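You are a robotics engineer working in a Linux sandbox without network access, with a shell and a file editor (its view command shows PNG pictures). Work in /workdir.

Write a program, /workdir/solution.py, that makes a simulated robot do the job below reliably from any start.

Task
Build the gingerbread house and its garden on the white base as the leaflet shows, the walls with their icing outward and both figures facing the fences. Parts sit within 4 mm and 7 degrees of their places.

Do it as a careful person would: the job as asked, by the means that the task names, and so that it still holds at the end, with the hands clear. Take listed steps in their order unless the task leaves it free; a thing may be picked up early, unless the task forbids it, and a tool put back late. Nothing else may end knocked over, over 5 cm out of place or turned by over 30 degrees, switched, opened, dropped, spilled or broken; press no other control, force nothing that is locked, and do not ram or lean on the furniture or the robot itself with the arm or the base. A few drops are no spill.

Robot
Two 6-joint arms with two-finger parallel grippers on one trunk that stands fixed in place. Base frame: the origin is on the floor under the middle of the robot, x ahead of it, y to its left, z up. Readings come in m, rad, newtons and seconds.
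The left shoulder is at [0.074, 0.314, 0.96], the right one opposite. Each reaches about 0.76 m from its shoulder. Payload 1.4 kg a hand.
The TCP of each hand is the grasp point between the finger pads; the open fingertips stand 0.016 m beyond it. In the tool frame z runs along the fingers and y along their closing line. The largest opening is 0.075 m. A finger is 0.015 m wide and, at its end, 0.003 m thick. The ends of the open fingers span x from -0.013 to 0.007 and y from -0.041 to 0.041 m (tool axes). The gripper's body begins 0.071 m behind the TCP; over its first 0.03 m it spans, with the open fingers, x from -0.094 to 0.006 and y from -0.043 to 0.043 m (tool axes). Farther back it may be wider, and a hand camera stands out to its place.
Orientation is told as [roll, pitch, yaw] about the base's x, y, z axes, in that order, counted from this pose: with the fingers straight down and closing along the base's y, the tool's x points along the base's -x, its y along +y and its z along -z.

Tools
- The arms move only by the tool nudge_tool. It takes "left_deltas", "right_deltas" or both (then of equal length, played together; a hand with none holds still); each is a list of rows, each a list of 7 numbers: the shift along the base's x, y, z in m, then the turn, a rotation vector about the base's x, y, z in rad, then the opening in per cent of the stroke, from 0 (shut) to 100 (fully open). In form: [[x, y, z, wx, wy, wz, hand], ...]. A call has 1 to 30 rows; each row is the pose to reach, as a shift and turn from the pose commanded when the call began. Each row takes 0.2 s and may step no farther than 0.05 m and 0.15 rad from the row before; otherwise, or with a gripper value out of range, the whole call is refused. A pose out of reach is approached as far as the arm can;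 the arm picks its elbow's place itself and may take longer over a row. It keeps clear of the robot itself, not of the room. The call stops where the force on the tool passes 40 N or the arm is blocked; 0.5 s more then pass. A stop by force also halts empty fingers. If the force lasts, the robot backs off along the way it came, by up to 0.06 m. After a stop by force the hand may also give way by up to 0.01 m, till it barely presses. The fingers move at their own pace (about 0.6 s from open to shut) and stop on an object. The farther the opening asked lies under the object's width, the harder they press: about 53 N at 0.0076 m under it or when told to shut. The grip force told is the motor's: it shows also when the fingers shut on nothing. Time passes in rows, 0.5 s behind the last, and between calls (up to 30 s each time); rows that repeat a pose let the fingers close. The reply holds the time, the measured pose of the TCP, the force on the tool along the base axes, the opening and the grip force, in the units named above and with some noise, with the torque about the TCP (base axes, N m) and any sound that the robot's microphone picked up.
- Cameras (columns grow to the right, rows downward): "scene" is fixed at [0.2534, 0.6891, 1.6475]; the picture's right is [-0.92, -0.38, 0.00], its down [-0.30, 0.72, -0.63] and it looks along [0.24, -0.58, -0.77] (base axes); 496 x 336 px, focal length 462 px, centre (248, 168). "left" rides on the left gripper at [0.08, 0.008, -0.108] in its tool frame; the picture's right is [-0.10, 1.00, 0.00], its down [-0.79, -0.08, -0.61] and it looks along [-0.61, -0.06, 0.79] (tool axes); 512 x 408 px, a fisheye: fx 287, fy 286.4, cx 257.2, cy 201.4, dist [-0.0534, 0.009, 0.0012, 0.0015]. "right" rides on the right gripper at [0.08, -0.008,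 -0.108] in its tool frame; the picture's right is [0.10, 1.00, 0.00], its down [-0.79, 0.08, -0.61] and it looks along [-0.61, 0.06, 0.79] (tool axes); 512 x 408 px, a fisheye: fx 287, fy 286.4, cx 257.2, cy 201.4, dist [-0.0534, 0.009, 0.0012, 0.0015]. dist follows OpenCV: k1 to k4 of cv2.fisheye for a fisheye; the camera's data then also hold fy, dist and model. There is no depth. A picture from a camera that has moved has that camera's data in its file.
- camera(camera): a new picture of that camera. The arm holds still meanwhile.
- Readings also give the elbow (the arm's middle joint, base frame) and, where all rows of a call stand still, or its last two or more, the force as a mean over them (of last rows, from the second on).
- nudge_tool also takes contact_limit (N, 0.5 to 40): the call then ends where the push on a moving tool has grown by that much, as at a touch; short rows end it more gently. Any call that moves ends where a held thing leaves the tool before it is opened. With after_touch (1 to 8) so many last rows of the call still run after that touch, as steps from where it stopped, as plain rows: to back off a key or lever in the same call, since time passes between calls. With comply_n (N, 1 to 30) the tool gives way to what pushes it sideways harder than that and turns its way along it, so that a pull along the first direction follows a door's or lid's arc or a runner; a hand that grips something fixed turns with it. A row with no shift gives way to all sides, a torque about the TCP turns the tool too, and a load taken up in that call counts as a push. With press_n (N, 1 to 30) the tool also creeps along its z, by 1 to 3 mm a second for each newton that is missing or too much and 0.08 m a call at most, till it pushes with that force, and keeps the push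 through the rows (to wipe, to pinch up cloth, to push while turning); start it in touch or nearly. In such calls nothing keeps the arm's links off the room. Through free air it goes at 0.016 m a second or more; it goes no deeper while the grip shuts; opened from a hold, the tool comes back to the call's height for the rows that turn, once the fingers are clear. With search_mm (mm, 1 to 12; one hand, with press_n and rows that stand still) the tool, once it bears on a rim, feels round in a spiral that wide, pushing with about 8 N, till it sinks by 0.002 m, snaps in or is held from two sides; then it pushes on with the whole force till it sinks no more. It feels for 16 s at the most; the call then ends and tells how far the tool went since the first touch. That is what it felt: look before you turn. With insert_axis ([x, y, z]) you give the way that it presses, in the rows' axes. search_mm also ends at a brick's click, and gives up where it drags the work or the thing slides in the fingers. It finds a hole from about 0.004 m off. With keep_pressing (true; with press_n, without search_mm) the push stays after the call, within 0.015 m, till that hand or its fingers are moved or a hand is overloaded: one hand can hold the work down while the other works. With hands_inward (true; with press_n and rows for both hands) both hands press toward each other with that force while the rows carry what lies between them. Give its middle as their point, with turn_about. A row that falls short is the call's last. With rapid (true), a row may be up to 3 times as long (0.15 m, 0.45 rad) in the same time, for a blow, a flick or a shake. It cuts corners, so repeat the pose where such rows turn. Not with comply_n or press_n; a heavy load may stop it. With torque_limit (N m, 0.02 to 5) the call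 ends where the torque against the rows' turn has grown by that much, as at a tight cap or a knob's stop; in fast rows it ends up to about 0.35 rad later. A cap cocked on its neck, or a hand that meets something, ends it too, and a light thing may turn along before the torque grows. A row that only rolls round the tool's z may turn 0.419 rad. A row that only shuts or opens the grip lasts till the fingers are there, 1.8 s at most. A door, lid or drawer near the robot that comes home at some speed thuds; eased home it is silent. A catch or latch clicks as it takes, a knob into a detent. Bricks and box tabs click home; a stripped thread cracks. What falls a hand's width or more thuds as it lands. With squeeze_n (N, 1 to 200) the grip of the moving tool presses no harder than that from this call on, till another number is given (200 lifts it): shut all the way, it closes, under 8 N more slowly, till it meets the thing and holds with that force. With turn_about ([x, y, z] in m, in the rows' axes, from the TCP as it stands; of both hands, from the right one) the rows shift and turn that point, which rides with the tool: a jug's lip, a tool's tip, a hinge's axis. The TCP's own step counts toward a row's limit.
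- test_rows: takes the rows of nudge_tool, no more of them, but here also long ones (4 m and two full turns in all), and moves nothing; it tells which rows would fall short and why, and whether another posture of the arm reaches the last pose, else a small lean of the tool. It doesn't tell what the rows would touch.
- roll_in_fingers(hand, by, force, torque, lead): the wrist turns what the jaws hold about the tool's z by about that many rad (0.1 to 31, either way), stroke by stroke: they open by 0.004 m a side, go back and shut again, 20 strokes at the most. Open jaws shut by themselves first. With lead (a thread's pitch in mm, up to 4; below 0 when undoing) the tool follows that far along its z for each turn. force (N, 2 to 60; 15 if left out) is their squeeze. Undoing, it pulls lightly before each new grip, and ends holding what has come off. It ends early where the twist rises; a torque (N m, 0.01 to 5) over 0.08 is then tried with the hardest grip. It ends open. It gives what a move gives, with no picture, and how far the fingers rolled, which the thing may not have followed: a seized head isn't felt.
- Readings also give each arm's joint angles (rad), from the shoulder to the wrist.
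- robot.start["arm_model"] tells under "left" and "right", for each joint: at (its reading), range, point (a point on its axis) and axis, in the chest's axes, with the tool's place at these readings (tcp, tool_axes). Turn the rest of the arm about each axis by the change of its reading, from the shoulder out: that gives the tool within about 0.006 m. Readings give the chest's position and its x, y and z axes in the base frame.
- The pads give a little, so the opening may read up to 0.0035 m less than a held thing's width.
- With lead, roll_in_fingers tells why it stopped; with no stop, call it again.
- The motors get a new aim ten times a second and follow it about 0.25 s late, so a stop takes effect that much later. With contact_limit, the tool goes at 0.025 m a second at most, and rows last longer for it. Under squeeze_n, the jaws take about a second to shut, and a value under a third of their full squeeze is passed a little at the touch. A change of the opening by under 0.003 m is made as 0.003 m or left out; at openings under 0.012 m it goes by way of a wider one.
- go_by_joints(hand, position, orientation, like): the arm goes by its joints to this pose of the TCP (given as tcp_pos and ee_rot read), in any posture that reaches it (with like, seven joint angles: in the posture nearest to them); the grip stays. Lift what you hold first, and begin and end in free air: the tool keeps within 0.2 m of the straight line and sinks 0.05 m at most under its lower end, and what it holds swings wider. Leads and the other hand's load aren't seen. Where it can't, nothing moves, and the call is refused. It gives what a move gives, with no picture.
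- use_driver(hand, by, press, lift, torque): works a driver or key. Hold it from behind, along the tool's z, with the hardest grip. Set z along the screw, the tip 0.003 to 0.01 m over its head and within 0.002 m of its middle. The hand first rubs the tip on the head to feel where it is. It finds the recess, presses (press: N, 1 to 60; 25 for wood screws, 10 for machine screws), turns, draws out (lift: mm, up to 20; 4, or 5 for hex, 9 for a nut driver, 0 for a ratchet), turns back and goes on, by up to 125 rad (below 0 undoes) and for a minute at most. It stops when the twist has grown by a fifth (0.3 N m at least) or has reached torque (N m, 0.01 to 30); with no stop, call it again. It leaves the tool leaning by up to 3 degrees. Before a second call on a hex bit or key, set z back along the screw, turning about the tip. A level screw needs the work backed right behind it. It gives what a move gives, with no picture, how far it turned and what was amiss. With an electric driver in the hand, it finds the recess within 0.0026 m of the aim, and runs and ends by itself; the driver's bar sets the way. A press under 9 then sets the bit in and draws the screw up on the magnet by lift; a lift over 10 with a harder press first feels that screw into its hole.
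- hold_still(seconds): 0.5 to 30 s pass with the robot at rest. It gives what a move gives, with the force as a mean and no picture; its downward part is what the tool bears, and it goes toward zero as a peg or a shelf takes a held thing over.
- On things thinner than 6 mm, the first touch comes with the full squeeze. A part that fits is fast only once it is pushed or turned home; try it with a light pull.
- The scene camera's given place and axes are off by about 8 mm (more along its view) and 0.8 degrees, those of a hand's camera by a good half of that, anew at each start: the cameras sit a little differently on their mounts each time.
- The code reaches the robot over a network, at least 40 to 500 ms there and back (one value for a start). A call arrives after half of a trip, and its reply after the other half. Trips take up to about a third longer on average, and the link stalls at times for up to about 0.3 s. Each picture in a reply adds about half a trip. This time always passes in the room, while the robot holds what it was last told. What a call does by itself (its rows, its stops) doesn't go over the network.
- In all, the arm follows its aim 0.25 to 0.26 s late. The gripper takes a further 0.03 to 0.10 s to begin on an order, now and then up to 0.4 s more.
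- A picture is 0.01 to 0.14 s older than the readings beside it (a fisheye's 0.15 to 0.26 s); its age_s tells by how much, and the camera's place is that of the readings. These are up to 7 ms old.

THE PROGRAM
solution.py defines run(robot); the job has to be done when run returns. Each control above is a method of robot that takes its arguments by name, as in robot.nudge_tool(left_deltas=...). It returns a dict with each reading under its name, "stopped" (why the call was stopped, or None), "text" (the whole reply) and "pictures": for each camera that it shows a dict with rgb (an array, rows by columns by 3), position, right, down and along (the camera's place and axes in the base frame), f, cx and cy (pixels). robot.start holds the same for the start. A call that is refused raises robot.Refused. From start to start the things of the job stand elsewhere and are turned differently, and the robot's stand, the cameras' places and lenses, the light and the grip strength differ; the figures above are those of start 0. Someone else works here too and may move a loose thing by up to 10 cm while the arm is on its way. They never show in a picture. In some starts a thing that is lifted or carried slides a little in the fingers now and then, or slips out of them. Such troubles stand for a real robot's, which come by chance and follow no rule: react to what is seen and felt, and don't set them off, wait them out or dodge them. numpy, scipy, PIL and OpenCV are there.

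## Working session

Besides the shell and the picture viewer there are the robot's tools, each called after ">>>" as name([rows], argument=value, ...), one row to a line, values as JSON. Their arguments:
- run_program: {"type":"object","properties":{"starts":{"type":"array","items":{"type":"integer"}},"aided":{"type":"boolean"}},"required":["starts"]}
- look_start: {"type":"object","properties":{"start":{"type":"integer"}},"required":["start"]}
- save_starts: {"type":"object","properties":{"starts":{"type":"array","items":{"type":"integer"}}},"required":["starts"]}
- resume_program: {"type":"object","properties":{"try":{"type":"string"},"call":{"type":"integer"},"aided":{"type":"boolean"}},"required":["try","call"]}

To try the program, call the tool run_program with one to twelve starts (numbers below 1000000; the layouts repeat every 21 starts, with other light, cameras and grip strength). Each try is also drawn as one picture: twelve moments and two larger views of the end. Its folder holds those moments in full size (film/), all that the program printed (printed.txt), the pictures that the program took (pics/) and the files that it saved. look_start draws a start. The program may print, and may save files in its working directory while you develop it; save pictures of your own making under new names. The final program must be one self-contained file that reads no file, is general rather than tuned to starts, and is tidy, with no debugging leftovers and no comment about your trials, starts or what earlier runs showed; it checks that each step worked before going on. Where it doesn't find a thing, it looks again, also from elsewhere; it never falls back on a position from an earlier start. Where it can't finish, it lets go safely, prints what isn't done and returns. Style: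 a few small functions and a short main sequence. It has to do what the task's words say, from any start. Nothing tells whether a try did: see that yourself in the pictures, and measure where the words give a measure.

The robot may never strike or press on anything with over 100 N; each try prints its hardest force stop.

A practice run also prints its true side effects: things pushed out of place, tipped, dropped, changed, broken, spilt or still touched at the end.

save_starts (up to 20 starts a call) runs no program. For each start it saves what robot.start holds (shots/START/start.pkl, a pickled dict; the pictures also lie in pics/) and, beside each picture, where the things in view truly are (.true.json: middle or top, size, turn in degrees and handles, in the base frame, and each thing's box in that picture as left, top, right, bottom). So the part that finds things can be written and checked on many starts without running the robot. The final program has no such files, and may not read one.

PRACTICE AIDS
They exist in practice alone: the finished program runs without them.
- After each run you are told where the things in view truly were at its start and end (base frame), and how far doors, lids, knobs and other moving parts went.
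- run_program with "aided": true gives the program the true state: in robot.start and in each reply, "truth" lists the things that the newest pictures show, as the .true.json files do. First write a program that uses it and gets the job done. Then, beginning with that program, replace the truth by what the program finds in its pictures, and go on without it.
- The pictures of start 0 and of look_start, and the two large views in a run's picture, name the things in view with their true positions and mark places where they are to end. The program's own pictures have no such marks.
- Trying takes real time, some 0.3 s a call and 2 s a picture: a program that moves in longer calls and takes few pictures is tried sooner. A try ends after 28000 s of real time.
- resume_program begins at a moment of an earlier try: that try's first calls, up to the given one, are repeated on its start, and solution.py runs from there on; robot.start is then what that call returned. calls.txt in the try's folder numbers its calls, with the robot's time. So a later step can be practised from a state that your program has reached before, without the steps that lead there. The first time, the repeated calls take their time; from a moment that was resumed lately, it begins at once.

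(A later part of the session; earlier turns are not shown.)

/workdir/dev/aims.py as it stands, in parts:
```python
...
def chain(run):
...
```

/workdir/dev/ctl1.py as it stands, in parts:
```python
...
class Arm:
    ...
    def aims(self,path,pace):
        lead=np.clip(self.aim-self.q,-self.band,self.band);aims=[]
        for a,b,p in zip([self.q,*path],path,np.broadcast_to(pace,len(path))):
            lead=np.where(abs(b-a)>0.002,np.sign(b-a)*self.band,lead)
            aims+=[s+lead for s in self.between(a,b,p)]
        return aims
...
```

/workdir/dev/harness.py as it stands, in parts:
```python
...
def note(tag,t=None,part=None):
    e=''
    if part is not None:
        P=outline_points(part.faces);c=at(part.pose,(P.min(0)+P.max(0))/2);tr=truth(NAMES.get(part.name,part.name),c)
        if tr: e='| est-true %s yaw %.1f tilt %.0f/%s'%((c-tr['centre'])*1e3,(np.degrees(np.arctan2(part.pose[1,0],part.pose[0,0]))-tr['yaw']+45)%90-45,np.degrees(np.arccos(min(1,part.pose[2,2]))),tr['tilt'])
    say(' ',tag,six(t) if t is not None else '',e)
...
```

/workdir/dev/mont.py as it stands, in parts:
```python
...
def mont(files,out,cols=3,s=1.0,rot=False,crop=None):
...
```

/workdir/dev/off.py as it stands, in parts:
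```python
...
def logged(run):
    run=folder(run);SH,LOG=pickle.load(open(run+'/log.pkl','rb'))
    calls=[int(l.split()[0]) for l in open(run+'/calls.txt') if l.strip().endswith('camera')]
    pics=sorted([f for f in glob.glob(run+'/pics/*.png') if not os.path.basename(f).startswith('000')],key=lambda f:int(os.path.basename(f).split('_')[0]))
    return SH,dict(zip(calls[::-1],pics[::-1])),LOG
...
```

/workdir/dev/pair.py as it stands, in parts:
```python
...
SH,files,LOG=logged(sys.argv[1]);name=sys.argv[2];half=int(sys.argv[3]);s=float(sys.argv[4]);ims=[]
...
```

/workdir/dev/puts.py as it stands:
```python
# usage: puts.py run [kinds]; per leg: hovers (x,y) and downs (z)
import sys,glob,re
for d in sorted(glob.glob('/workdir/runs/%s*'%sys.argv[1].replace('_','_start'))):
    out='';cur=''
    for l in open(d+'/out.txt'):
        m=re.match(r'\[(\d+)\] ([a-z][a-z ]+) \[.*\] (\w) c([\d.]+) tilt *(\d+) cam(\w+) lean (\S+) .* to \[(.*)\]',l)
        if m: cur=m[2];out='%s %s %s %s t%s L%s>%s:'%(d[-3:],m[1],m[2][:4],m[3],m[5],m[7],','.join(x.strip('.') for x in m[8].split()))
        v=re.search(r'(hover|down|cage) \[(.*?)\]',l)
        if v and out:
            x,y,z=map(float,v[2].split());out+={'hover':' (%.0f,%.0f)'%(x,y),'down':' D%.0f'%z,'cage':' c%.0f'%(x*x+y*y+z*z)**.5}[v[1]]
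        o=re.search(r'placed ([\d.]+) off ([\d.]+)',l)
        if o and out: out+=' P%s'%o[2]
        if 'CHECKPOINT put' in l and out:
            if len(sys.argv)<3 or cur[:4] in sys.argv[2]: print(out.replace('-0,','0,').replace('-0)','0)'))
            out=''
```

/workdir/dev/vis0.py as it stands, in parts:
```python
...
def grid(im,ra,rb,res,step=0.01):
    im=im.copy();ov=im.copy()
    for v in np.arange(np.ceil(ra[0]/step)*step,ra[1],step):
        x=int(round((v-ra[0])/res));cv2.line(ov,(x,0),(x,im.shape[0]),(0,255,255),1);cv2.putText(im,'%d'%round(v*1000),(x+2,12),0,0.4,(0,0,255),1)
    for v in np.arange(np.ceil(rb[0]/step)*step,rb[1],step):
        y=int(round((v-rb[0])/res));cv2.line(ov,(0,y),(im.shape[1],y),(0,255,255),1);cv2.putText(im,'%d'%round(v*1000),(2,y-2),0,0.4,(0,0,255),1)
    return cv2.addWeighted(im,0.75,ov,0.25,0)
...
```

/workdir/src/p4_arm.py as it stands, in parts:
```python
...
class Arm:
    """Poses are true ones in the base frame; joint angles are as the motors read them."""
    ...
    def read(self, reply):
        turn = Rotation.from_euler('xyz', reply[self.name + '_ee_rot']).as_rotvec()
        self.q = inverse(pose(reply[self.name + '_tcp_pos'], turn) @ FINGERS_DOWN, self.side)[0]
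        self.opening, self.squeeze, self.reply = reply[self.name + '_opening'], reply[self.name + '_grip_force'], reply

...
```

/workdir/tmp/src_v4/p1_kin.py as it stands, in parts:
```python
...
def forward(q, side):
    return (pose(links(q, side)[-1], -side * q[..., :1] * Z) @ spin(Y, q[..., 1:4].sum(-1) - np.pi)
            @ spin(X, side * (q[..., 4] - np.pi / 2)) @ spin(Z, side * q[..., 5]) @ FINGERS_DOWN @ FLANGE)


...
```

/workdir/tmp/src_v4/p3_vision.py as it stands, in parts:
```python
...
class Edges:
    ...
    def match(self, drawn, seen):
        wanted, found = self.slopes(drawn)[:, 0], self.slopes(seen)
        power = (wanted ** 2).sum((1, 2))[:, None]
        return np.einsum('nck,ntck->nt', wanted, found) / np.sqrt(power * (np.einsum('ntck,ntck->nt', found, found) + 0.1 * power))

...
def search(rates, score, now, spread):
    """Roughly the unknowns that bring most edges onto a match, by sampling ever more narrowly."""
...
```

```bash
cd /workdir; python3 dev/puts.py 040_241 | cut -c1-260;  python3 dev/puts.py 040_233 fenc,gabl | cut -c1-260; cat dev/aims.py
```

```text
241 48 chim r t8 L0/0>-68,-272: c3 c3 c4 c2 (-1,1) P0.43
241 97 gabl l t9 L-12/15>84,0: c2 c1 (-2,-1) (2,2) (1,-1) D14 (0,1) D10 (5,0) (1,-2) (-1,6) (6,-1) (4,0) D10 (4,-2)
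241 183 gabl l t3 L3/3>20,245: (0,0) D1 P0.16
241 203 gabl l t39 L3/9>84,0: c2 c2 c2 c2 (-1,0) D14 (1,0) (2,0) (1,0) D12 (3,0) D13 (0,3) (-3,0) D2 P0.16
241 295 gabl l t50 L-9/0>-14,0: c5 c2 (1,1) (1,0) D7 P0.26
241 329 wall l t39 L0/6>35,-44: c5 c1 (2,0) (1,-1) D6 P0.25
241 369 wall l t29 L6/-6>35,44: c4 c1 (0,1) D8 P0.07
241 405 roof r t3 L0/0>-76,56: c4 c3 c2 (-1,1) P0.90 P1.14
241 437 roof l t12 L0/0>35,30: c2 (-1,-3) (1,0) (0,-3) P0.52
241 469 roof r t31 L0/0>35,-30: c5 c3 c2 c2 (5,-1) (3,-1) (4,-1) (1,0) (3,-1) (3,-2) P1.38 P1.59
241 527 roof r t3 L0/0>35,-30: c3 c2 c5 c4 (3,-1) (5,-1) (4,-1) (2,-1) (5,-1) (2,0) (4,-1) (4,-1) (4,-1) (2,-1)
241 595 roof r t9 L0/0>35,-30: (-3,0) (-3,0) (-3,0) (-2,3) P2.13 P2.38
241 629 roof r t8 L0/0>35,-30: c2 (-1,1) (-3,2) (-3,2) (-2,4) (-2,3) P0.80 P0.99
241 679 roof r t12 L0/0>35,-30: c2 c1 (-1,0) (-2,2) (-2,1) (-2,3) (1,2) P0.37
241 720 chim r t36 L0/0>35,0: c6 c5 c4 c5 (2,1) (4,0) (4,0) (2,0) P0.61
241 763 fork r t20 L0/0>40,-114: c2 c1 (4,2) (2,1) (3,-1) (3,0) (3,1) (2,-1) D14 (3,1) (2,-1) D14 (2,-1) D7 P0.04
241 844 poin r t39 L0/0>40,-114: c3 c1 (0,0) D72 D36 D7 P0.15
241 878 figu r t34 L0/0>-45,-114: c4 c3 c2 c2 (0,0) D5 P0.21
241 906 figu l t15 L0/0>0,112: c4 c3 c1 (0,-1) D7 P0.45
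241 933 stic r t20 L0/0>-85,120: c2 (1,-1) D6 P0.08
241 962 fenc l t9 L0/0>-90,52: c2 (3,2) (0,-1) D6 P0.35
241 993 fenc r t0 L0/0>-90,-52: c1 (0,0) D8 P0.28
241 1029 roof l t12 L0/0>35,30: c4 c1 (-2,-1) (0,-1) P1.04 P1.05
241 1064 roof l t3 L0/0>35,30: c3 c3 c4 c2 (0,-3) P0.23
241 1117 chim r t108 L0/0>-76,-228: c1 (0,5) P0.81 P1.13
241 1145 chim r t43 L0/0>35,0: c1 (2,0) P0.27
233 59 gabl l t39 L0/0>-14,0: c6 c1 (-1,0) D8 P0.09
233 85 gabl r t9 L0/0>84,0: c2 c1 (-2,0) (-1,-1) D8 (-1,0) D10 (2,-1) D8 (-1,2) D10 (1,1) D8 P0.17
233 146 gabl l t39 L0/0>-14,0: c3 c1 (0,0) D9 P0.19
233 532 fenc l t0 L0/0>-90,52: c4 c2 c2 c2 (3,-4) (2,-4) (3,-4) (5,-5) (4,-6) (4,-4) (4,-4) (2,-4) (3,-5) (4,-5)
233 599 fenc l t0 L0/0>-90,245: (1,0) D4 P0.64
233 616 fenc l t9 L0/0>-90,52: c1 (-2,2) (-4,3) (-2,4) (-4,5) (-2,4) (-3,3) (-3,3) (-3,4) (-5,5) (-3,5)
233 681 fenc l t9 L0/0>-90,245: (-2,0) (-2,1) (-1,1) D1 P0.61
233 709 fenc l t4 L0/0>-90,52: c4 c2 c3 c3 (-5,3) (-4,5) (-4,4) (-2,4) (-4,6) (-5,5) (-3,5) (-5,6) (-4,5) (-4,4)
233 776 fenc l t4 L0/0>-35,245: (0,-1) D3 P0.44
233 794 fenc l t20 L0/0>-90,52: c1 (0,1) D1 P0.27
233 821 fenc r t0 L0/0>-90,-52: c1 (1,0) D6 P0.22
exec(open('/workdir/dev/off.py').read())
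def chain(run):
    SH,LOG=pickle.load(open(folder(run)+'/log.pkl','rb'));sent={};last={};out=[]
    for n,kw,r in LOG:
        s='left' if 'left_deltas' in kw else 'right';side=1 if s=='left' else -1
        R=np.array(kw[s+'_deltas']);q=inverse(toolof(r,s),side)[0]
        if s not in sent:
            sent[s]=None
        if sent[s] is None:
            # the first two calls start from the start pose; recover it from the park goal
            goal=inverse(pose((0.24,0.5*side,0.99))@FINGERS_DOWN,side)[0]+Arm.DROOP;T=forward(goal,side);sent[s]=T;last[s]=q;continue
        T=pose(turn=R[:,3:6])@sent[s];T[:,:3,3]=sent[s][:3,3]+R[:,:3];A=inverse(T,side)[0]
        out.append((n,s,last[s],A,q,r));last[s]=q
        sent[s]=forward(q,side) if r['stopped'] or 'out of reach' in r['text'] else T[-1]
    return out
if __name__=='__main__' and len(sys.argv)>3:
    for n,s,q0,A,q,r in chain(sys.argv[1]):
        if int(sys.argv[2])<=n<=int(sys.argv[3]):
            print(n,s[0],'q-aim',(q-A[-1])*1e3,'t %.1f'%r['clock'])
            for j in(1,2,3): print('    ',j,'%.0f |'%((q0[j]-A[-1,j])*1e3),((A[:,j]-A[-1,j])*1e3).round().astype(int),'| %.0f'%((q[j]-A[-1,j])*1e3))
```

```bash
cd /workdir; cat > dev/lg.py <<'EOF'
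# usage: lg.py run a b [pattern]; compact log lines of calls a..b
import sys,glob,re
d=glob.glob('/workdir/runs/'+sys.argv[1].replace('_','_start'))[0]
for l in open(d+'/out.txt'):
    m=re.match(r'\[(\d+)\]',l)
    if m and int(sys.argv[2])<=int(m[1])<=int(sys.argv[3]) and not re.search(r' look [\[(]| guess |left the tool',l) and (len(sys.argv)<5 or re.search(sys.argv[4],l)):
        print(re.sub(r' +',' ',l.rstrip()).replace('[ ','[').replace(' ]',']').replace('est-true','e-t')[:160])
EOF
python3 dev/lg.py 040_236 159 177; python3 dev/lg.py 040_246 184 250; python3 dev/lg.py 040_243 145 200
```

```text
[159] placed 0.76 off 0.56 [0.9 0.3 -0.4] [-0.3 -3.2 -0.4] | e-t [1.3 -1.4 -0.5] yaw -0.4 tilt 3/4
[159] CHECKPOINT put real 933 cpu 70 clock 418
[159] wall [0. -32. 52.] l c13.7 tilt 50 camdn lean 0/6 open 27/29 to [35. -44.]
[164] rest 0.57 [-0.7 0.3 -0.4] [-0.1 -0.7 -0.2] | e-t [1.3 -0.4 -0.4] yaw -0.6 tilt 1/0
[166] cage [-1.5 2.9 -0.3] [-0.4 -0.4 0.5]
[167] cage [-1.7 -0.1 -0.5] [-0.1 -0.2 0.1]
[169] pinch 26.9 > 6.6 mm 3.6 N 2.3 s
[170] lifted 6.6 mm 4.4 N
[175] hold 0.72 0.73 4.0 N [-0.1 2.5 -0.] [0. -0.1 -0.6] | e-t [1.2 -1.8 -0.2] yaw -0.5 tilt 6/6
[175] stance 9.8 > inf lean None
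[175] MISHAP the wall has shifted in the fingers
[175] CHECKPOINT put real 1013 cpu 84 clock 466
[175] wall [1. -35. 52.] l c19.8 tilt 50 camdn lean 0/0 open 26/26 to [-44. -80.]
[176] MISHAP the wall is lost
[184] placed 0.93 off 0.36 [0.7 1.3 -0.5] [-0.1 -0.3 -0.1] | e-t [2.8 0.9 -0.5] yaw 0.3 tilt 0/0
[184] CHECKPOINT put real 1125 cpu 123 clock 600
[184] wall [0. -16. 52.] l c3.7 tilt 29 camdn lean 0/0 open 27/27 to [35. -44.]
[190] rest 0.50 [-0.4 0.2 -0.1] [0. 0.1 -0.] | e-t [-0.3 0. -0.1] yaw 0.3 tilt 0/0
[192] cage [0.2 -0.6 -2.2] [-0.1 0.2 -0.1]
[193] cage [-0.4 2.9 -1.4] [-0.4 0.1 0.1]
[194] cage [-0.2 -0.1 2.1] [0.3 -0.1 0.1]
[195] cage [0.5 -0.2 -1.2] [-0.1 0. 0.1]
[196] pinch 27.0 > 6.7 mm 3.5 N 1.0 s
[197] lifted 6.7 mm 3.9 N
[201] hold 0.34 0.87 3.7 N [-0.2 13.9 5.5] [14.8 0.5 -0.2] | e-t [1.6 0.5 -0.1] yaw 0.2 tilt 14/15
[201] stance 0.3 > 1.2 lean -6
[207] hold 0.11 0.18 3.7 N [-0.2 13.9 5.5] [14.8 0.5 -0.2] | e-t [12.2 2.1 -17.6] yaw -5.3 tilt 5/43
[207] hover [-3.6 -3.6 20.6] [-0.6 0.6 0.3]
[213] hold 0.17 0.15 3.7 N [-0.2 13.9 5.5] [14.8 0.5 -0.2] | e-t [11.3 3. -26.5] yaw -12.5 tilt 6/63
[213] hover [1.5 4.9 16.7] [0.7 -0.4 0.1]
[219] hold 0.08 0.13 3.3 N [-0.2 13.9 5.5] [14.8 0.5 -0.2] | e-t [11.5 2.9 -26.9] yaw -13.4 tilt 6/64
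[219] hover [0.5 4.9 15.3] [0.8 -0.3 0.3]
[225] hold 0.14 0.24 3.9 N [-0.2 13.9 5.5] [14.8 0.5 -0.2] | e-t [12. 2.8 -27.1] yaw -12.4 tilt 6/64
[225] hover [-0.8 4.4 17.2] [0.5 0. 0.2]
[231] hold 0.19 0.24 4.2 N [-0.2 13.9 5.5] [14.8 0.5 -0.2] | e-t [11.6 2.9 -27.7] yaw -13.5 tilt 6/66
[231] hover [0.4 2.7 17.5] [0.4 -0.1 0.1]
[232] stir [0. 5. 4.2] [0.8 -0.2 -0.1]
[232] stir [0. 5. 4.2] [0.8 -0.2 -0.1]
[234] hold 0.03 0.11 3.9 N [-0.2 13.9 5.5] [14.8 0.5 -0.2] | e-t [10.5 2.3 -28.] yaw -14.5 tilt 6/66
[234] down [1.3 4.7 4.3] [0.7 -0.2 0.1]
[235] home [1.3 3.3 5.2] [0.8 -0.2 0.1]
[242] placed 0.14 off 0.52 [0.1 1.7 -2.6] [-0.3 1.6 -0.1] | e-t [-12. -0.4 -15.6] yaw 24.3 tilt 2/90
[248] placed 0.10 off 0.88 [-0.3 -1.8 0.9] [-0. 5.8 -0.1] | e-t [-8.5 1.9 -12.3] yaw 24.3 tilt 6/90
[248] MISHAP the wall is lost
[145] placed 0.50 off 0.23 [1.2 -0.6 -0.7] [0. -0.5 -0.1] | e-t [4.1 11. -0.7] yaw 0.1 tilt 0/0
[145] CHECKPOINT put real 826 cpu 72 clock 359
[145] gable [0. 0. 80.] l c6.6 tilt 50 camdn lean -15/0 open 33/27 to [-14. 0.]
[150] rest 0.56 [0.6 0. -0.3] [-0. 0. -0.1] | e-t [-0.2 12.7 -0.3] yaw 0.9 tilt 0/0
[152] cage [1.9 -1.2 3.] [-0. -0.1 -0.1]
[153] cage [-7.4 7.2 -6.2] [-0.7 -0.2 0.7]
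[154] cage [2. 0.1 1.3] [0.1 0.1 0.1]
[155] cage [-5.1 6. -4.] [-0.5 -0.2 0.7]
[158] pinch 32.9 > 6.7 mm 4.1 N 2.0 s
[159] lifted 6.7 mm 4.4 N
[163] hold 0.21 0.21 4.0 N [-0. -0.4 2.7] [0. -0. -0.] | e-t [3. -20.8 5.2] yaw 1.2 tilt 1/53
[163] stance 0.0 > 0.0 lean 0.0
[168] hold 0.17 0.22 3.6 N [0. -0.4 2.7] [0. -0. -0.] | e-t [2.4 -21.4 3.1] yaw 0.7 tilt 1/54
[168] hover [0.7 -3.3 21.1] [-0.6 -0.3 -0.5]
[174] hold 0.20 0.23 3.6 N [-0. -0.4 2.7] [0. 0. 0.] | e-t [3.4 -19.3 1.4] yaw 0.5 tilt 0/51
[174] hover [0.5 2.4 20.4] [0.3 -0.2 0.3]
[177] hold 0.19 0.20 4.1 N [-0. -0.4 2.7] [0. 0. 0.] | e-t [3.4 -18.7 0.9] yaw 0.3 tilt 0/51
[177] hover [0.4 2.5 19.9] [0.2 -0.2 0.1]
[181] hold 0.18 0.23 4.2 N [-0. -0.4 2.7] [0. 0. 0.] | e-t [3.4 -18.5 0.2] yaw 0.1 tilt 0/51
[181] hover [0.5 1.3 19.2] [-0.2 -0.2 -0.]
[182] stir [1.1 -3.7 16.8] [-1. -0.6 -0.1]
[185] stir [1.9 -7.7 17.7] [-2.2 -1. -0.3]
[190] hold 0.22 0.27 4.3 N [-0. -0.4 2.7] [0. 0. 0.] | e-t [3.3 -18.9 -0.4] yaw 0.4 tilt 4/50
[190] down [2.7 -11.3 18.8] [-3.6 -1.4 -0.8]
[193] hold 0.18 0.22 3.5 N [-0. -0.4 2.7] [0. 0. 0.] | e-t [3.1 -18.9 -1.6] yaw 1.2 tilt 0/51
[193] hover [0.4 2.1 17.4] [0.4 -0.1 -0.]
[194] stir [1.5 -2.8 14.5] [-0.4 -0.4 -0.2]
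[196] stir [1.6 -8.7 16.3] [-1.6 -0.8 -0.4]
```

```bash
cd /workdir; cat > tmp/a1.py <<'EOF'
import sys;A_=sys.argv[1:];sys.argv=sys.argv[:1]
exec(open('/workdir/dev/aims.py').read())
for n,s,q0,A,q,r in chain(A_[0]):
    if int(A_[1])<=n<=int(A_[2]): print(n,s[0],'q',(q*100).round().astype(int),'q-aim',((q-A[-1])*1e3).round().astype(int),'lead',((A[-2]-A[-1])*1e3).round().astype(int) if len(A)>1 else '',len(A),'F',r[s+'_wrist_force'],'OOR' if 'out of reach' in r['text'] else '')
EOF
python3 tmp/a1.py 040_233 545 570; python3 tmp/a1.py 040_241 540 570
```

```text
545 l q [ 91 111  67 137 159 -64] q-aim [  0  41 -92  51 -13  -3] lead [ -6  12 -18  14  17  -9] 11 F [-1.6, 0.7, 0.8] 
546 r q [ 67 -71 259  52 154  82] q-aim [ 3 -8 -2  2 -6  2] lead [  5 -19   6 -11 -10  10] 21 F [-0.2, -1.0, 0.4] 
549 l q [ 90 109  80 127 158 -63] q-aim [ -1  39 -62  40 -11   4] lead [  6  12  18 -14  17   9] 12 F [-1.9, 0.5, 0.6] 
550 l q [ 90 109  82 124 158 -64] q-aim [ -3  31 -52  31 -13   0] lead [  6  11  18 -14  17   9] 12 F [5.7, -6.6, -1.1] 
551 l q [ 90 108  82 124 158 -64] q-aim [ -1  23 -51  33 -14  -1] lead [  6  11  18 -13  17   9] 12 F [-6.4, 7.4, -1.0] 
554 l q [ 91 111  77 127 159 -64] q-aim [ -2  27 -65  40 -12  -1] lead [  6  11  18 -14  17   9] 12 F [-6.4, 8.7, -1.2] 
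555 l q [ 90 112  77 128 159 -64] q-aim [ -4  40 -71  48 -14   2] lead [  6  12  18 -14  17   9] 12 F [2.0, -3.1, -1.7] 
556 l q [ 91 112  77 128 159 -64] q-aim [  0  37 -68  47  -9   3] lead [  6  12  18 -14  17   8] 12 F [-0.8, 0.7, -0.3] 
559 l q [ 90 109  81 125 158 -64] q-aim [ -2  35 -63  45 -14  -2] lead [  6  11  18 -14  17   8] 12 F [-5.6, 6.9, -0.7] 
560 l q [ 91 109  82 124 158 -64] q-aim [  0  31 -55  37 -13   0] lead [  6  11  18 -15  17   8] 12 F [-4.8, 5.7, -1.6] 
561 l q [ 90 109  82 125 159 -64] q-aim [ -2  30 -55  37  -9   0] lead [  6  11  18 -15  17   9] 12 F [0.1, 0.6, -1.4] 
564 l q [ 91 109  83 124 158 -64] q-aim [ -1  36 -54  38 -10   5] lead [  6  11  18 -15  17   9] 12 F [-3.4, 6.2, 0.2] 
565 l q [ 90 108  83 124 158 -65] q-aim [ -2  33 -45  34 -16  -2] lead [  6  10  18 -15  16   8] 12 F [-1.8, 2.4, -0.6] 
566 l q [ 90 108  81 124 159 -64] q-aim [ -2  36 -69  43  -8   4] lead [  6   9  18 -15  17   8] 12 F [-6.3, 6.5, -0.6] 
569 l q [ 90 108  81 124 158 -64] q-aim [ -3  28 -60  34 -11   1] lead [  6   9  18 -15  17   8] 12 F [4.7, -5.4, 0.4] 
570 l q [ 91 109  80 125 158 -64] q-aim [ -1  33 -71  40 -14   4] lead [  6  10  18 -14  17   8] 12 F [2.2, -3.6, -0.7] 
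540 r q [  24   93   93  113   83 -182] q-aim [  0 -32  80 -45   7  11] lead [ 0 26 -4  4  8 -9] 7 F [1.2, 0.1, -1.3] 
541 l q [ 59  20 202   1 144 185] q-aim [ -1 -11  -9  12  10  -5] lead [0 0 0 0 0 0] 30 F [0.1, 0.0, 1.4] 
542 l q [ 59  20 201   1 144 185] q-aim [5 7 0 0 2 3] lead  1 F [3.0, -1.9, 0.5] 
545 r q [  24   93  102  103   83 -180] q-aim [ -1 -23  74 -40   8  10] lead [ 4 26  4 -4  8  9] 11 F [5.2, 0.5, -0.7] 
546 r q [  24   93  103  101   83 -181] q-aim [  2 -25  70 -41   8   5] lead [ 4 26  4 -4  8  9] 14 F [4.1, 1.5, 0.0] 
547 r q [  24   93  104   99   83 -179] q-aim [  3 -27  82 -62   4  16] lead [ 4 26  4 -4  7  9] 14 F [-0.2, 0.5, -0.4] 
550 r q [  24   93  103  100   83 -178] q-aim [  2 -23  68 -43   5   7] lead [ 4 25  4 -4  8  9] 14 F [0.1, -0.8, -1.8] 
551 r q [  24   93  103  101   83 -178] q-aim [  2 -22  62 -35   5   7] lead [ 4 25  4 -4  8  9] 14 F [-0.3, 0.0, -1.7] 
552 r q [  24   93  104  100   83 -178] q-aim [  4 -25  75 -48   9   9] lead [ 4 25  4 -4  8  9] 14 F [4.8, -0.2, -0.4] 
555 r q [  24   93  102  102   84 -176] q-aim [  2 -27  69 -39   7   5] lead [ 4 25  4 -4  7  9] 14 F [6.0, 1.0, -1.0] 
556 r q [  24   94  102  101   83 -176] q-aim [  2 -23  72 -45   5   6] lead [ 4 26  4 -4  7  9] 14 F [-2.2, -0.9, -0.9] 
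557 r q [  24   93  102  102   84 -176] q-aim [  1 -27  71 -42   8   7] lead [ 4 25  4 -4  7  9] 14 F [1.2, 1.0, -0.9] 
560 r q [  24   94   99  104   84 -173] q-aim [  0 -32  69 -37   8  13] lead [ 4 26  4 -4  7  9] 14 F [3.5, -0.4, -1.4] 
561 r q [  24   94   99  103   84 -174] q-aim [ -1 -30  68 -42   5   6] lead [ 5 27  4 -5  7  8] 14 F [2.9, -0.5, 1.3] 
562 r q [  24   95   98  104   84 -174] q-aim [ -1 -26  57 -30   6   6] lead [ 5 27  4 -4  7  9] 14 F [-0.3, -1.3, 0.8] 
565 r q [  22   99   93  109   76 -179] q-aim [  2 -30  78 -47   6   7] lead [ 5 27  4 -5  7  8] 15 F [4.0, 0.3, -0.1] 
566 r q [  22   99   95  108   76 -178] q-aim [  2 -36  90 -57   5   9] lead [ 5 27  4 -5  7  9] 14 F [5.7, 0.2, 0.6] 
567 r q [  22   99   93  109   77 -178] q-aim [  0 -30  76 -46   9  11] lead [ 5 27  4 -4  7  9] 15 F [-0.1, 0.3, -1.8] 
570 r q [  22  100   91  111   77 -177] q-aim [  4 -31  79 -43   9   9] lead [ 5 27  4 -4  7  9] 15 F [-3.2, -0.8, -2.2] 
```

```bash
cd /workdir; cat > tmp/a2.py <<'EOF'
import sys;A_=sys.argv[1:];sys.argv=sys.argv[:1]
exec(open('/workdir/dev/aims.py').read())
import matplotlib;matplotlib.use('Agg');import matplotlib.pyplot as plt
fig,ax=plt.subplots(4,1,figsize=(15,11))
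k=0
for run in A_:
  C=chain(run)
  for side,name in((1,'left'),(-1,'right')):
    D=[(n,(forward(q,side)-forward(A[-1]-Arm.DROOP,side))[:3,3]*1e3) for n,s,q0,A,q,r in C if s==name and len(A)>3 and not r['stopped']]
    N=[d[0] for d in D];V=np.array([d[1] for d in D])
    for j,c in enumerate('rgb'): ax[k].plot(N,V[:,j],c+'.-',lw=.4,ms=3)
    for n,s,q0,A,q,r in C:
        if s==name and r['stopped']: ax[k].axvline(n,c='k',lw=.7)
        if s==name and 'out of reach' in r['text']: ax[k].axvline(n,c='m',lw=.7)
    ax[k].set_ylim(-12,12);ax[k].grid();ax[k].set_title(run+name);k+=1
plt.tight_layout();plt.savefig('/workdir/tmp/a2.png',dpi=80)
print([r['text'] for n,s,q0,A,q,r in C if r['stopped']][0])
print(set(re.sub(r'[\d.-]+','#',l) for n,s,q0,A,q,r in C for l in r['text'].split('\n')))
EOF
python3 tmp/a2.py 040_233 040_241
```

```text
Traceback (most recent call last):
  File "/workdir/tmp/a2.py", line 3, in <module>
    import matplotlib;matplotlib.use('Agg');import matplotlib.pyplot as plt
    ^^^^^^^^^^^^^^^^^
ModuleNotFoundError: No module named 'matplotlib'
```

View /workdir/tmp/a2.png

```text
The path /workdir/tmp/a2.png does not exist. Please provide a valid path.
```

```bash
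cd /workdir; cat > tmp/a2.py <<'EOF'
import sys;A_=sys.argv[1:];sys.argv=sys.argv[:1]
exec(open('/workdir/dev/aims.py').read())
ims=[]
for run in A_:
  C=chain(run);W=1300;sc=W/C[-1][0]
  for side,name in((1,'left'),(-1,'right')):
    im=np.full((220,W,3),255,np.uint8)
    for y in(-10,-5,0,5,10): cv2.line(im,(0,110-y*10),(W,110-y*10),(200,200,200) if y else (120,120,120))
    for n,s,q0,A,q,r in C:
        if s!=name: continue
        if r['stopped']: cv2.line(im,(int(n*sc),0),(int(n*sc),220),(0,0,0))
        elif 'out of reach' in r['text']: cv2.line(im,(int(n*sc),0),(int(n*sc),220),(255,0,255))
        elif len(A)>3:
            d=(forward(q,side)-forward(A[-1]-Arm.DROOP,side))[:3,3]*1e3
            for v,c in zip(d,((0,0,255),(0,160,0),(255,0,0))): cv2.circle(im,(int(n*sc),int(110-v*10)),2,c,-1)
    cv2.putText(im,run+name,(5,15),0,.5,(0,0,0));cv2.line(im,(0,219),(W,219),(0,0,0),2);ims.append(im)
cv2.imwrite('/workdir/tmp/a2.png',np.vstack(ims))
print([r['text'] for n,s,q0,A,q,r in C if r['stopped']][0])
print(set(re.sub(r'[\d.-]+','#',l)[:200] for n,s,q0,A,q,r in C for l in r['text'].split('\n')[:1]))
EOF
python3 tmp/a2.py 040_233 040_241
```

```text
clock: 345.6
left_tcp_pos: [0.5829, -0.0325, 0.8534]
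left_ee_rot: [-0.321, 0.194, 1.492]
left_wrist_force: [-5.2, 2.1, -0.9]
left_torque: [-0.02, -0.02, -0.01]
left_opening: 0.0068
left_grip_force: 4.1
left_joint angles: [0.492, 1.152, 0.0, 0.653, 0.965, 1.531, 2.025]
left_elbow: [0.2899, 0.1769, 1.067]
right_tcp_pos: [0.4449, -0.104, 0.9192]
right_ee_rot: [0.505, -0.612, -0.293]
right_wrist_force: [-0.3, 0.1, 0.6]
right_torque: [0.02, 0.01, 0.01]
right_opening: 0.0206
right_grip_force: 0.1
right_joint angles: [0.398, 0.157, 0.0, 2.08, 0.133, 1.52, 0.55]
right_elbow: [0.1161, -0.2759, 1.2209]
left joints allow a turn about the tool's z of: [0.175, 0.0]
chest position: [-0.0002, 0.0001, 0.9601]
chest axes: [[1.0, 0.0, 0.0], [0.0, 1.0, 0.0], [0.0, 0.0, 1.0]]
stopped in row 6 (left hand): the held thing left the tool; the commanded pose is now the measured one
{'clock: #'}
```

View /workdir/tmp/a2.png

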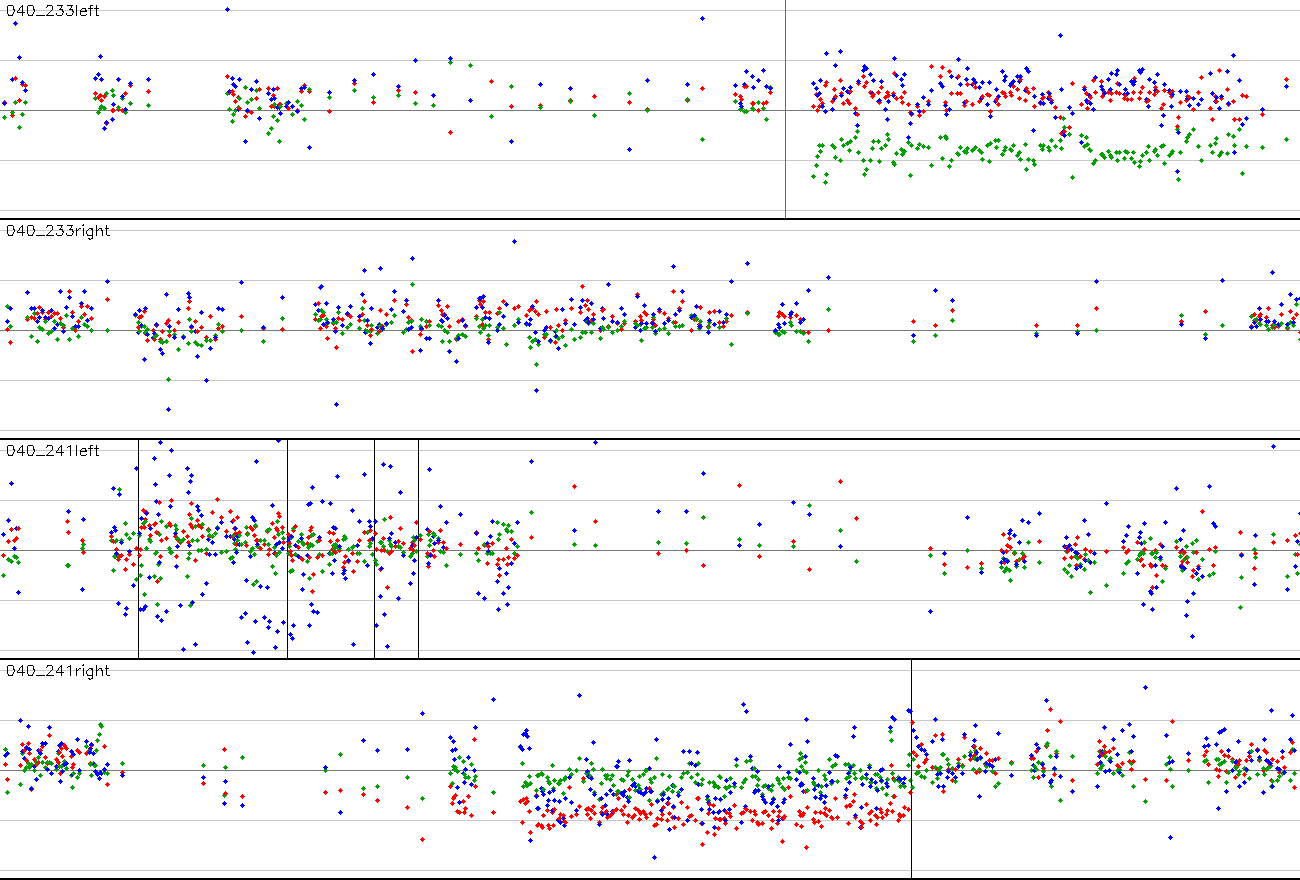

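```bash
cd /workdir; cat > tmp/a3.py <<'EOF'
import sys;A_=sys.argv[1:];sys.argv=sys.argv[:1]
exec(open('/workdir/dev/aims.py').read())
for n,s,q0,A,q,r in chain(A_[0]):
    side=1 if s=='left' else -1
    if s==A_[1] and int(A_[2])<=n<=int(A_[3]):
        d=(forward(q,side)-forward(A[-1]-Arm.DROOP,side))[:3,3]*1e3
        print(n,len(A),'min',(A.min(0)*100).round().astype(int),'max',(A.max(0)*100).round().astype(int),'d',d,[l for l in r['text'].split('\n') if not re.match(r'(clock|left_|right_|chest|left joints|right joints)',l)])
EOF
python3 tmp/a3.py 040_241 right 95 425 | cut -c1-200;  python3 tmp/a3.py 040_233 left 500 545 | cut -c1-400; grep -n "go_by_joints" -r dev tmp/*.py notes* 2>/dev/null | head -5
```

```text
95 13 min [ 66  68 150  77 162 -97] max [ 67  77 153  87 162 -96] d [ 2.4 -0.2  0.1] []
98 25 min [-73   9 151  86 156 -96] max [ 67  69 168 137 162 -72] d [-1.5 -0.3  0.6] []
111 24 min [-73  11 167  13 152 -73] max [ 40  17 208 136 157  56] d [-0.3  0.6 -0.6] []
185 15 min [ 40  15 148  -2 153  55] max [ 78  78 207  14 172 128] d [-1.4  0.4 -0.7] []
204 30 min [-73   9 149  -1 156 -74] max [ 77  76 168 137 171 127] d [ 2.  -2.5 -3.3] []
205 4 min [-73   9 167 136 156 -74] max [-73  11 168 137 157 -73] d [-2.4  0.3 -1.1] []
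220 24 min [-73  11 167  21 118 -73] max [ 22  42 182 136 157  47] d [-2.6  1.2 -3.5] []
296 24 min [-73   9 166  22 119 -74] max [ 22  41 180 137 158  46] d [-2.3 -0.   0.3] []
309 23 min [-73   2 168  29 157 -73] max [ 77  12 209 136 196 -36] d [-2.1  1.6 -4.2] []
330 23 min [-73   9 166  30 156 -74] max [ 76  11 208 137 195 -37] d [-2.5 -1.8  3. ] []
343 21 min [ -73   11  107  123   86 -129] max [ -4  73 167 136 157 -73] d [-3.  -1.6  2. ] []
370 21 min [ -73    9  112  122   87 -128] max [ -5  70 168 137 158 -72] d [-3.8 -0.7  2.1] []
384 30 min [ -73   11  155   57   86 -194] max [ 22  59 167 136 157 -73] d [-7.  -2.9  5.7] []
385 2 min [  21   58  155   57   86 -194] max [  22   59  156   58   87 -193] d [-3.6 -0.1  3. ] []
407 1 min [  21   58  156   58   87 -193] max [  21   58  156   58   87 -193] d [-3.2  1.2  4.3] []
408 1 min [  21   58  156   58   87 -193] max [  21   58  156   58   87 -193] d [-3.3  1.4  4.2] []
409 24 min [  13   57  100   56   87 -192] max [ 21  99 158 116 153 -71] d [-1.6 -0.4  3.2] []
411 9 min [ 13  99  96 107 153 -73] max [ 14 106 103 118 154 -72] d [-3.3 -1.3  2. ] []
412 9 min [ 11 106 100 104 150 -74] max [ 15 108 104 109 154 -71] d [-2.9  0.4  2.9] []
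413 9 min [ 11 106 100 104 150 -74] max [ 14 108 103 109 154 -71] d [-2.7  0.1  1.1] []
414 9 min [ 11 103  99 104 150 -74] max [ 14 108 103 109 154 -71] d [-2.5  0.2  2.1] []
415 1 min [ 14 107 102 105 153 -71] max [ 14 107 102 105 153 -71] d [-2.2  0.3  1.9] []
416 6 min [ 14  99 100 106 153 -72] max [ 14 102 103 112 153 -71] d [-4.2 -0.2 -1.8] []
417 27 min [  14   83   68  110  148 -168] max [ 73 109 103 150 153 -71] d [-4.2  1.2 -3.2] []
421 11 min [  70  107   80  124  146 -170] max [  73  110   85  131  150 -166] d [-3.2  0.8 -0.4] []
422 12 min [  70  108   80  123  146 -170] max [  73  111   86  132  150 -166] d [-4.3 -0.4 -1.3] []
423 12 min [  70  105   80  123  146 -170] max [  73  111   86  132  150 -166] d [-3.8 -0.7  0.1] []
500 9 min [ 62  96 103  99 136 -90] max [ 62  97 105 102 136 -90] d [-0.1  0.8  3. ] []
503 6 min [ 62  97 105  98 136 -90] max [ 62  98 106  99 136 -90] d [0.6 0.2 3.9] []
504 1 min [ 62  96 105  99 136 -90] max [ 62  96 105  99 136 -90] d [ 1.8 -0.7  4.1] []
505 8 min [ 59  88  98 102 136 -93] max [ 61  93 103 112 136 -91] d [ 0.8 -1.   2.3] []
508 27 min [-73   9  99 111 136 -92] max [ 60  89 168 137 158 -72] d [1.8 2.3 2.1] []
518 18 min [-73 -82 167  61 101 -73] max [ 17  11 268 136 157  27] d [37.2 57.3 17.6] ["left hand out of reach, approached as far as the arm can: row 12 (row 12: the arm would meet the robot's body; short by 0.014 m and 0.035 rad)"]
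534 1 min [ -3 -63 246  78 113   5] max [ -3 -63 246  78 113   5] d [ 0.4 -1.4  1.6] []
535 1 min [ -3 -63 246  78 113   5] max [ -3 -63 246  78 113   5] d [ 0.3 -1.4  1.6] []
536 24 min [ -3 -63 129  78 113 -49] max [106  80 246 107 160   5] d [ 0.4 -6.6  2.6] []
538 8 min [105  78 131  95 158 -50] max [105  86 136 106 159 -49] d [ 1.6 -5.5  2.1] []
539 8 min [103  82 136  92 155 -52] max [106  88 138  95 159 -48] d [-0.  -4.6  1.5] []
540 8 min [103  82 136  92 156 -52] max [106  87 138  97 160 -48] d [ 0.4 -3.5  1.7] []
541 8 min [103  82 137  91 156 -52] max [106  87 139  97 161 -48] d [ 1.  -4.1  2.9] []
542 8 min [103  82 137  91 156 -52] max [106  87 139  97 161 -48] d [ 0.6 -3.5  0.3] []
543 1 min [105  85 138  92 159 -49] max [105  85 138  92 159 -49] d [ 0.2 -3.2  0.4] []
544 7 min [105  79 129  97 159 -49] max [105  84 133 106 159 -49] d [ 2.4 -7.2 -0.2] []
545 11 min [ 90  81  75 105 159 -65] max [105 108 129 133 162 -49] d [ 2.8 -6.5  5.6] []
```

```bash
cd /workdir; cat dev/show.py; cat dev/pair.py | head -30; cat > dev/raw.py <<'EOF'
# usage: raw.py out run:n,n,n ... ; montage of the program's raw pictures
exec(open('/workdir/dev/off.py').read())
ims=[]
for a in sys.argv[1:]:
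    run,ns=a.split(':');SH,files,LOG=logged(run)
    for n in map(int,ns.split(',')):
        n=max(k for k in files if k<=n);im=cv2.imread(files[n]);s=os.path.basename(files[n]).split('_')[1][:1]
        im=np.ascontiguousarray(np.rot90(im,2));cv2.putText(im,'%s %d %s'%(run[-3:],n,s),(5,20),0,.7,(0,255,255),2);ims.append(im)
mont(ims,'/workdir/tmp/raw.png',3)
EOF
python3 dev/raw.py 040_243:150,162,163 040_246:190,200,201,206,207,213
```

```text
# usage: show.py run scale cols n1 n2 ...   (n with suffix r = raw, no overlay); crops round the middle if scale>1.5
exec(open('/workdir/dev/base.py').read())
run=sys.argv[1];run=run if '/' in run else glob.glob('/workdir/runs/'+run.replace('_','_start'))[0];s=float(sys.argv[2]);cols=int(sys.argv[3])
SH,LOG=pickle.load(open(run+'/log.pkl','rb'));FACES=dict(SHAPES,board=BOARD,base=BASE,table=TABLE)
calls=[int(l.split()[0]) for l in open(run+'/calls.txt') if l.strip().endswith('camera')]
pics=sorted([f for f in glob.glob(run+'/pics/*.png') if not os.path.basename(f).startswith('000')],key=lambda f:int(os.path.basename(f).split('_')[0]))
files=dict(zip(calls[::-1],pics[::-1]))
ims=[]
for a in sys.argv[4:]:
    n=int(a.rstrip('r'));v=load(files[n]);sh=[x for x in SH if x[0]==n]
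    B=[]
    if sh and not a.endswith('r'):
        _,v.pose,bs,hs,ag=sh[-1];B=[Body(k,FACES[k],p) for k,p in bs if k in FACES]+[Body('h',f,p) for f,p in zip([PALM]+FINGERS,hs)]
    im=overlay(v,B,s,gain=min(2,0.75/np.percentile(v.rgb,80)))
    if s>1.5: h,w=im.shape[:2];im=np.ascontiguousarray(im[int(h*.22):int(h*.9),int(w*.24):int(w*.76)])
    cv2.putText(im,a,(5,18),0,0.6,(0,255,255),2);ims.append(im)
mont(ims,'/workdir/tmp/m.png',cols)
# usage: pair.py run size scale n... ; crops round the held/last fitted part in each logged view (raw | overlay)
exec(open('/workdir/dev/off.py').read())
SH,files,LOG=logged(sys.argv[1]);name=sys.argv[2];half=int(sys.argv[3]);s=float(sys.argv[4]);ims=[]
for n in map(int,sys.argv[5:]):
    v=view_of(SH,files,n);ps=[b for b in v.bodies if b.name==name];c=min(ps,key=lambda b:np.linalg.norm(b.middle-v.masks[0].pose[:3,3])) if len(ps)>1 else ps[0]
    u=v.project(c.middle[None])[0];g=min(2.2,0.8/np.percentile(v.rgb,80))
    for B in ([],v.bodies+v.masks):
        im=cv2.getRectSubPix(overlay(v,B,s,rot=False,gain=g),(int(2*half*s),)*2,tuple(map(float,(u+.5)*s)))[::-1,::-1].copy();cv2.putText(im,str(n),(5,18),0,0.6,(0,255,255),2);ims.append(im)
mont(ims,'/workdir/tmp/m.png',4)
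```

View /workdir/tmp/raw.png

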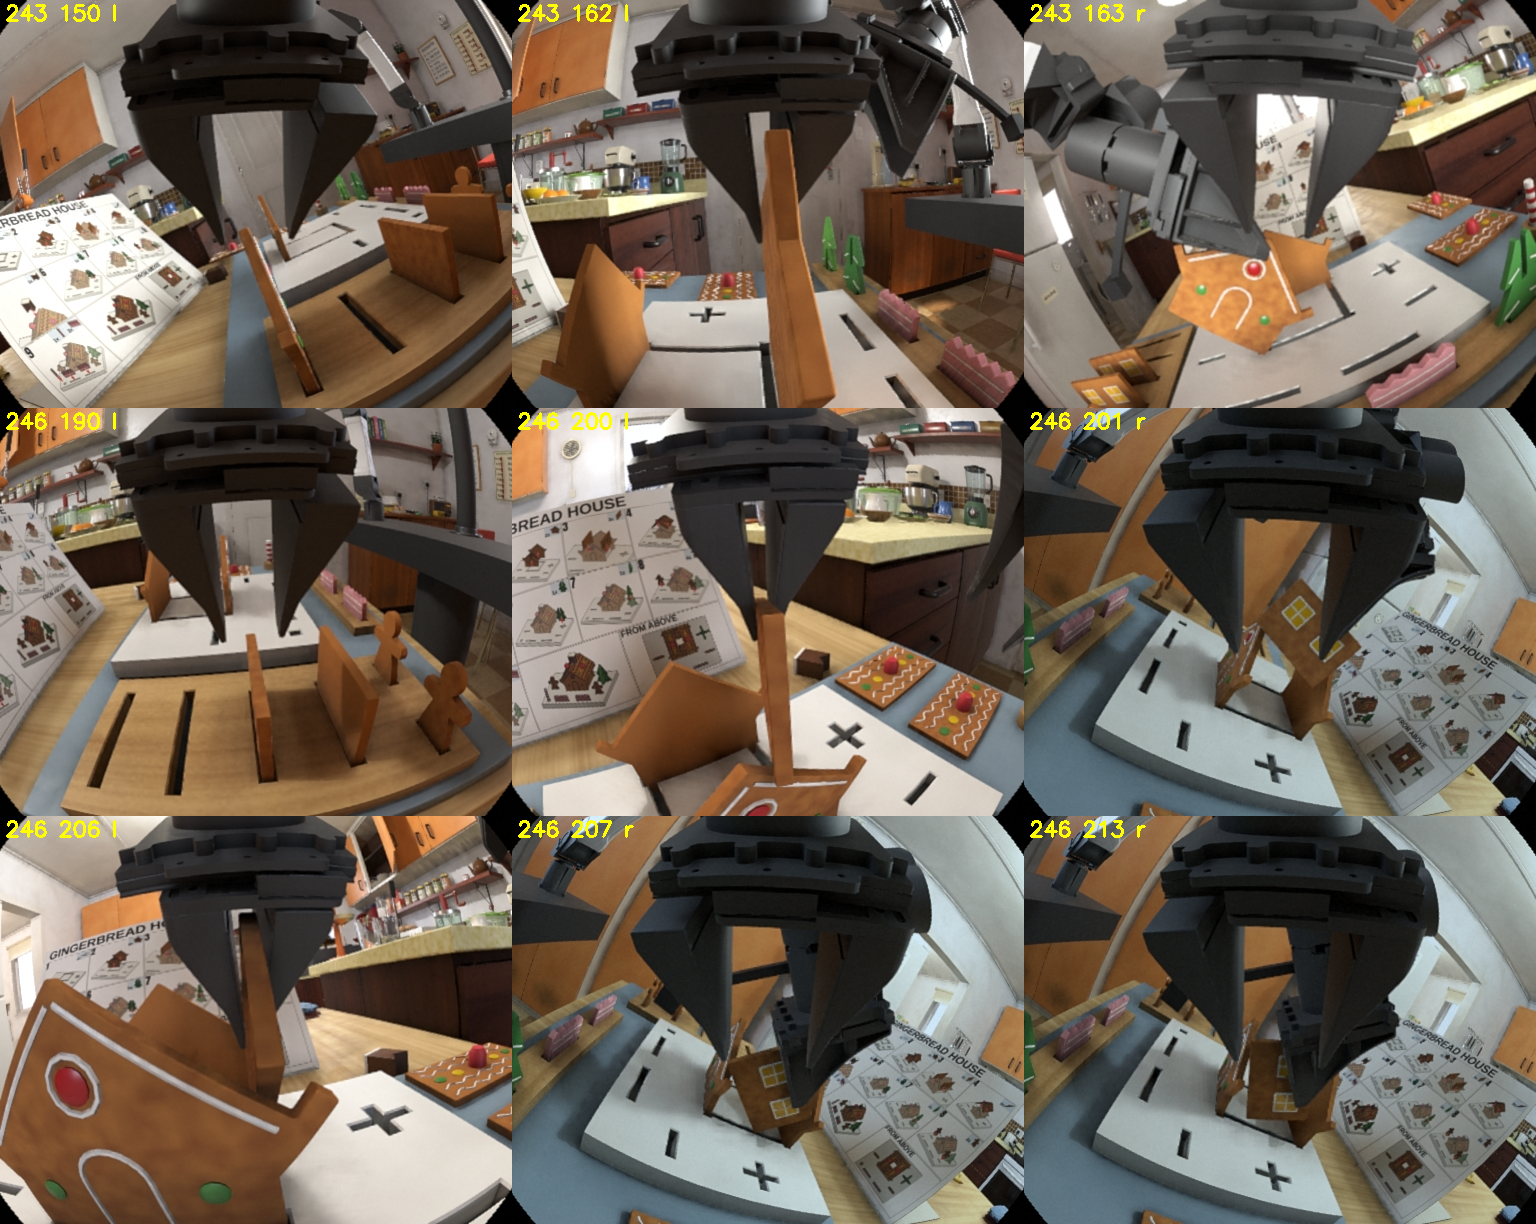

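```bash
cd /workdir; python3 dev/lg.py 040_247 530 575 'hold|hover|down|stance|forked|cage'; python3 dev/raw.py 040_247:546,547,560,561 040_236:174,175,181,182,186
```

```text
[530] forked tree [0. -12. 54.] r c5.0 tilt 50 camdn lean 0/-9 open 27/28 to [40. -114.]
[538] cage [-3.3 -1.3 -1.6] [0.5 -0.8 -0.2]
[539] cage [-1.9 -1.9 -0.4] [0.5 -0.5 -0.5]
[540] cage [-1. -1. -0.2] [0.2 -0.2 -0.1]
[547] hold 0.71 0.72 3.5 N [-0.6 -1.9 -0.2] [-0.6 0.4 -0.1] | e-t [-0.2 4.4 0.8] yaw 2.7 tilt 9/8
[547] stance 1.7 > 1.7 lean -9
[552] hold 0.66 4.1 N [-0.8 -1.9 -0.] [-0.5 0.6 -0.] | e-t [-1. 3.8 0.8] yaw 2.6 tilt 9/10
[552] hover [4. 1. 24.3] [0.1 -0.5 0.1]
[555] hold 0.64 4.8 N [-0.8 -2.1 0.4] [-0.3 0.7 0.2] | e-t [-0.5 3.9 1.6] yaw 2.9 tilt 9/9
[555] hover [-0.1 0.4 16.1] [0.2 -0. 0.3]
[564] hold 0.71 4.2 N [-0.9 -3.8 0.7] [-1.8 1. 0.2] | e-t [-0.4 4.7 1.1] yaw 2.9 tilt 13/14
[564] down [20.5 5.9 17.2] [0.2 -4.3 0.4]
[567] hold 0.69 4.1 N [-0.8 -2.4 3.4] [-1.2 0.9 0.3] | e-t [-2.4 4.6 2.5] yaw 3.5 tilt 9/9
[567] hover [-1.1 1. 19.] [0.3 0.2 -0.1]
```

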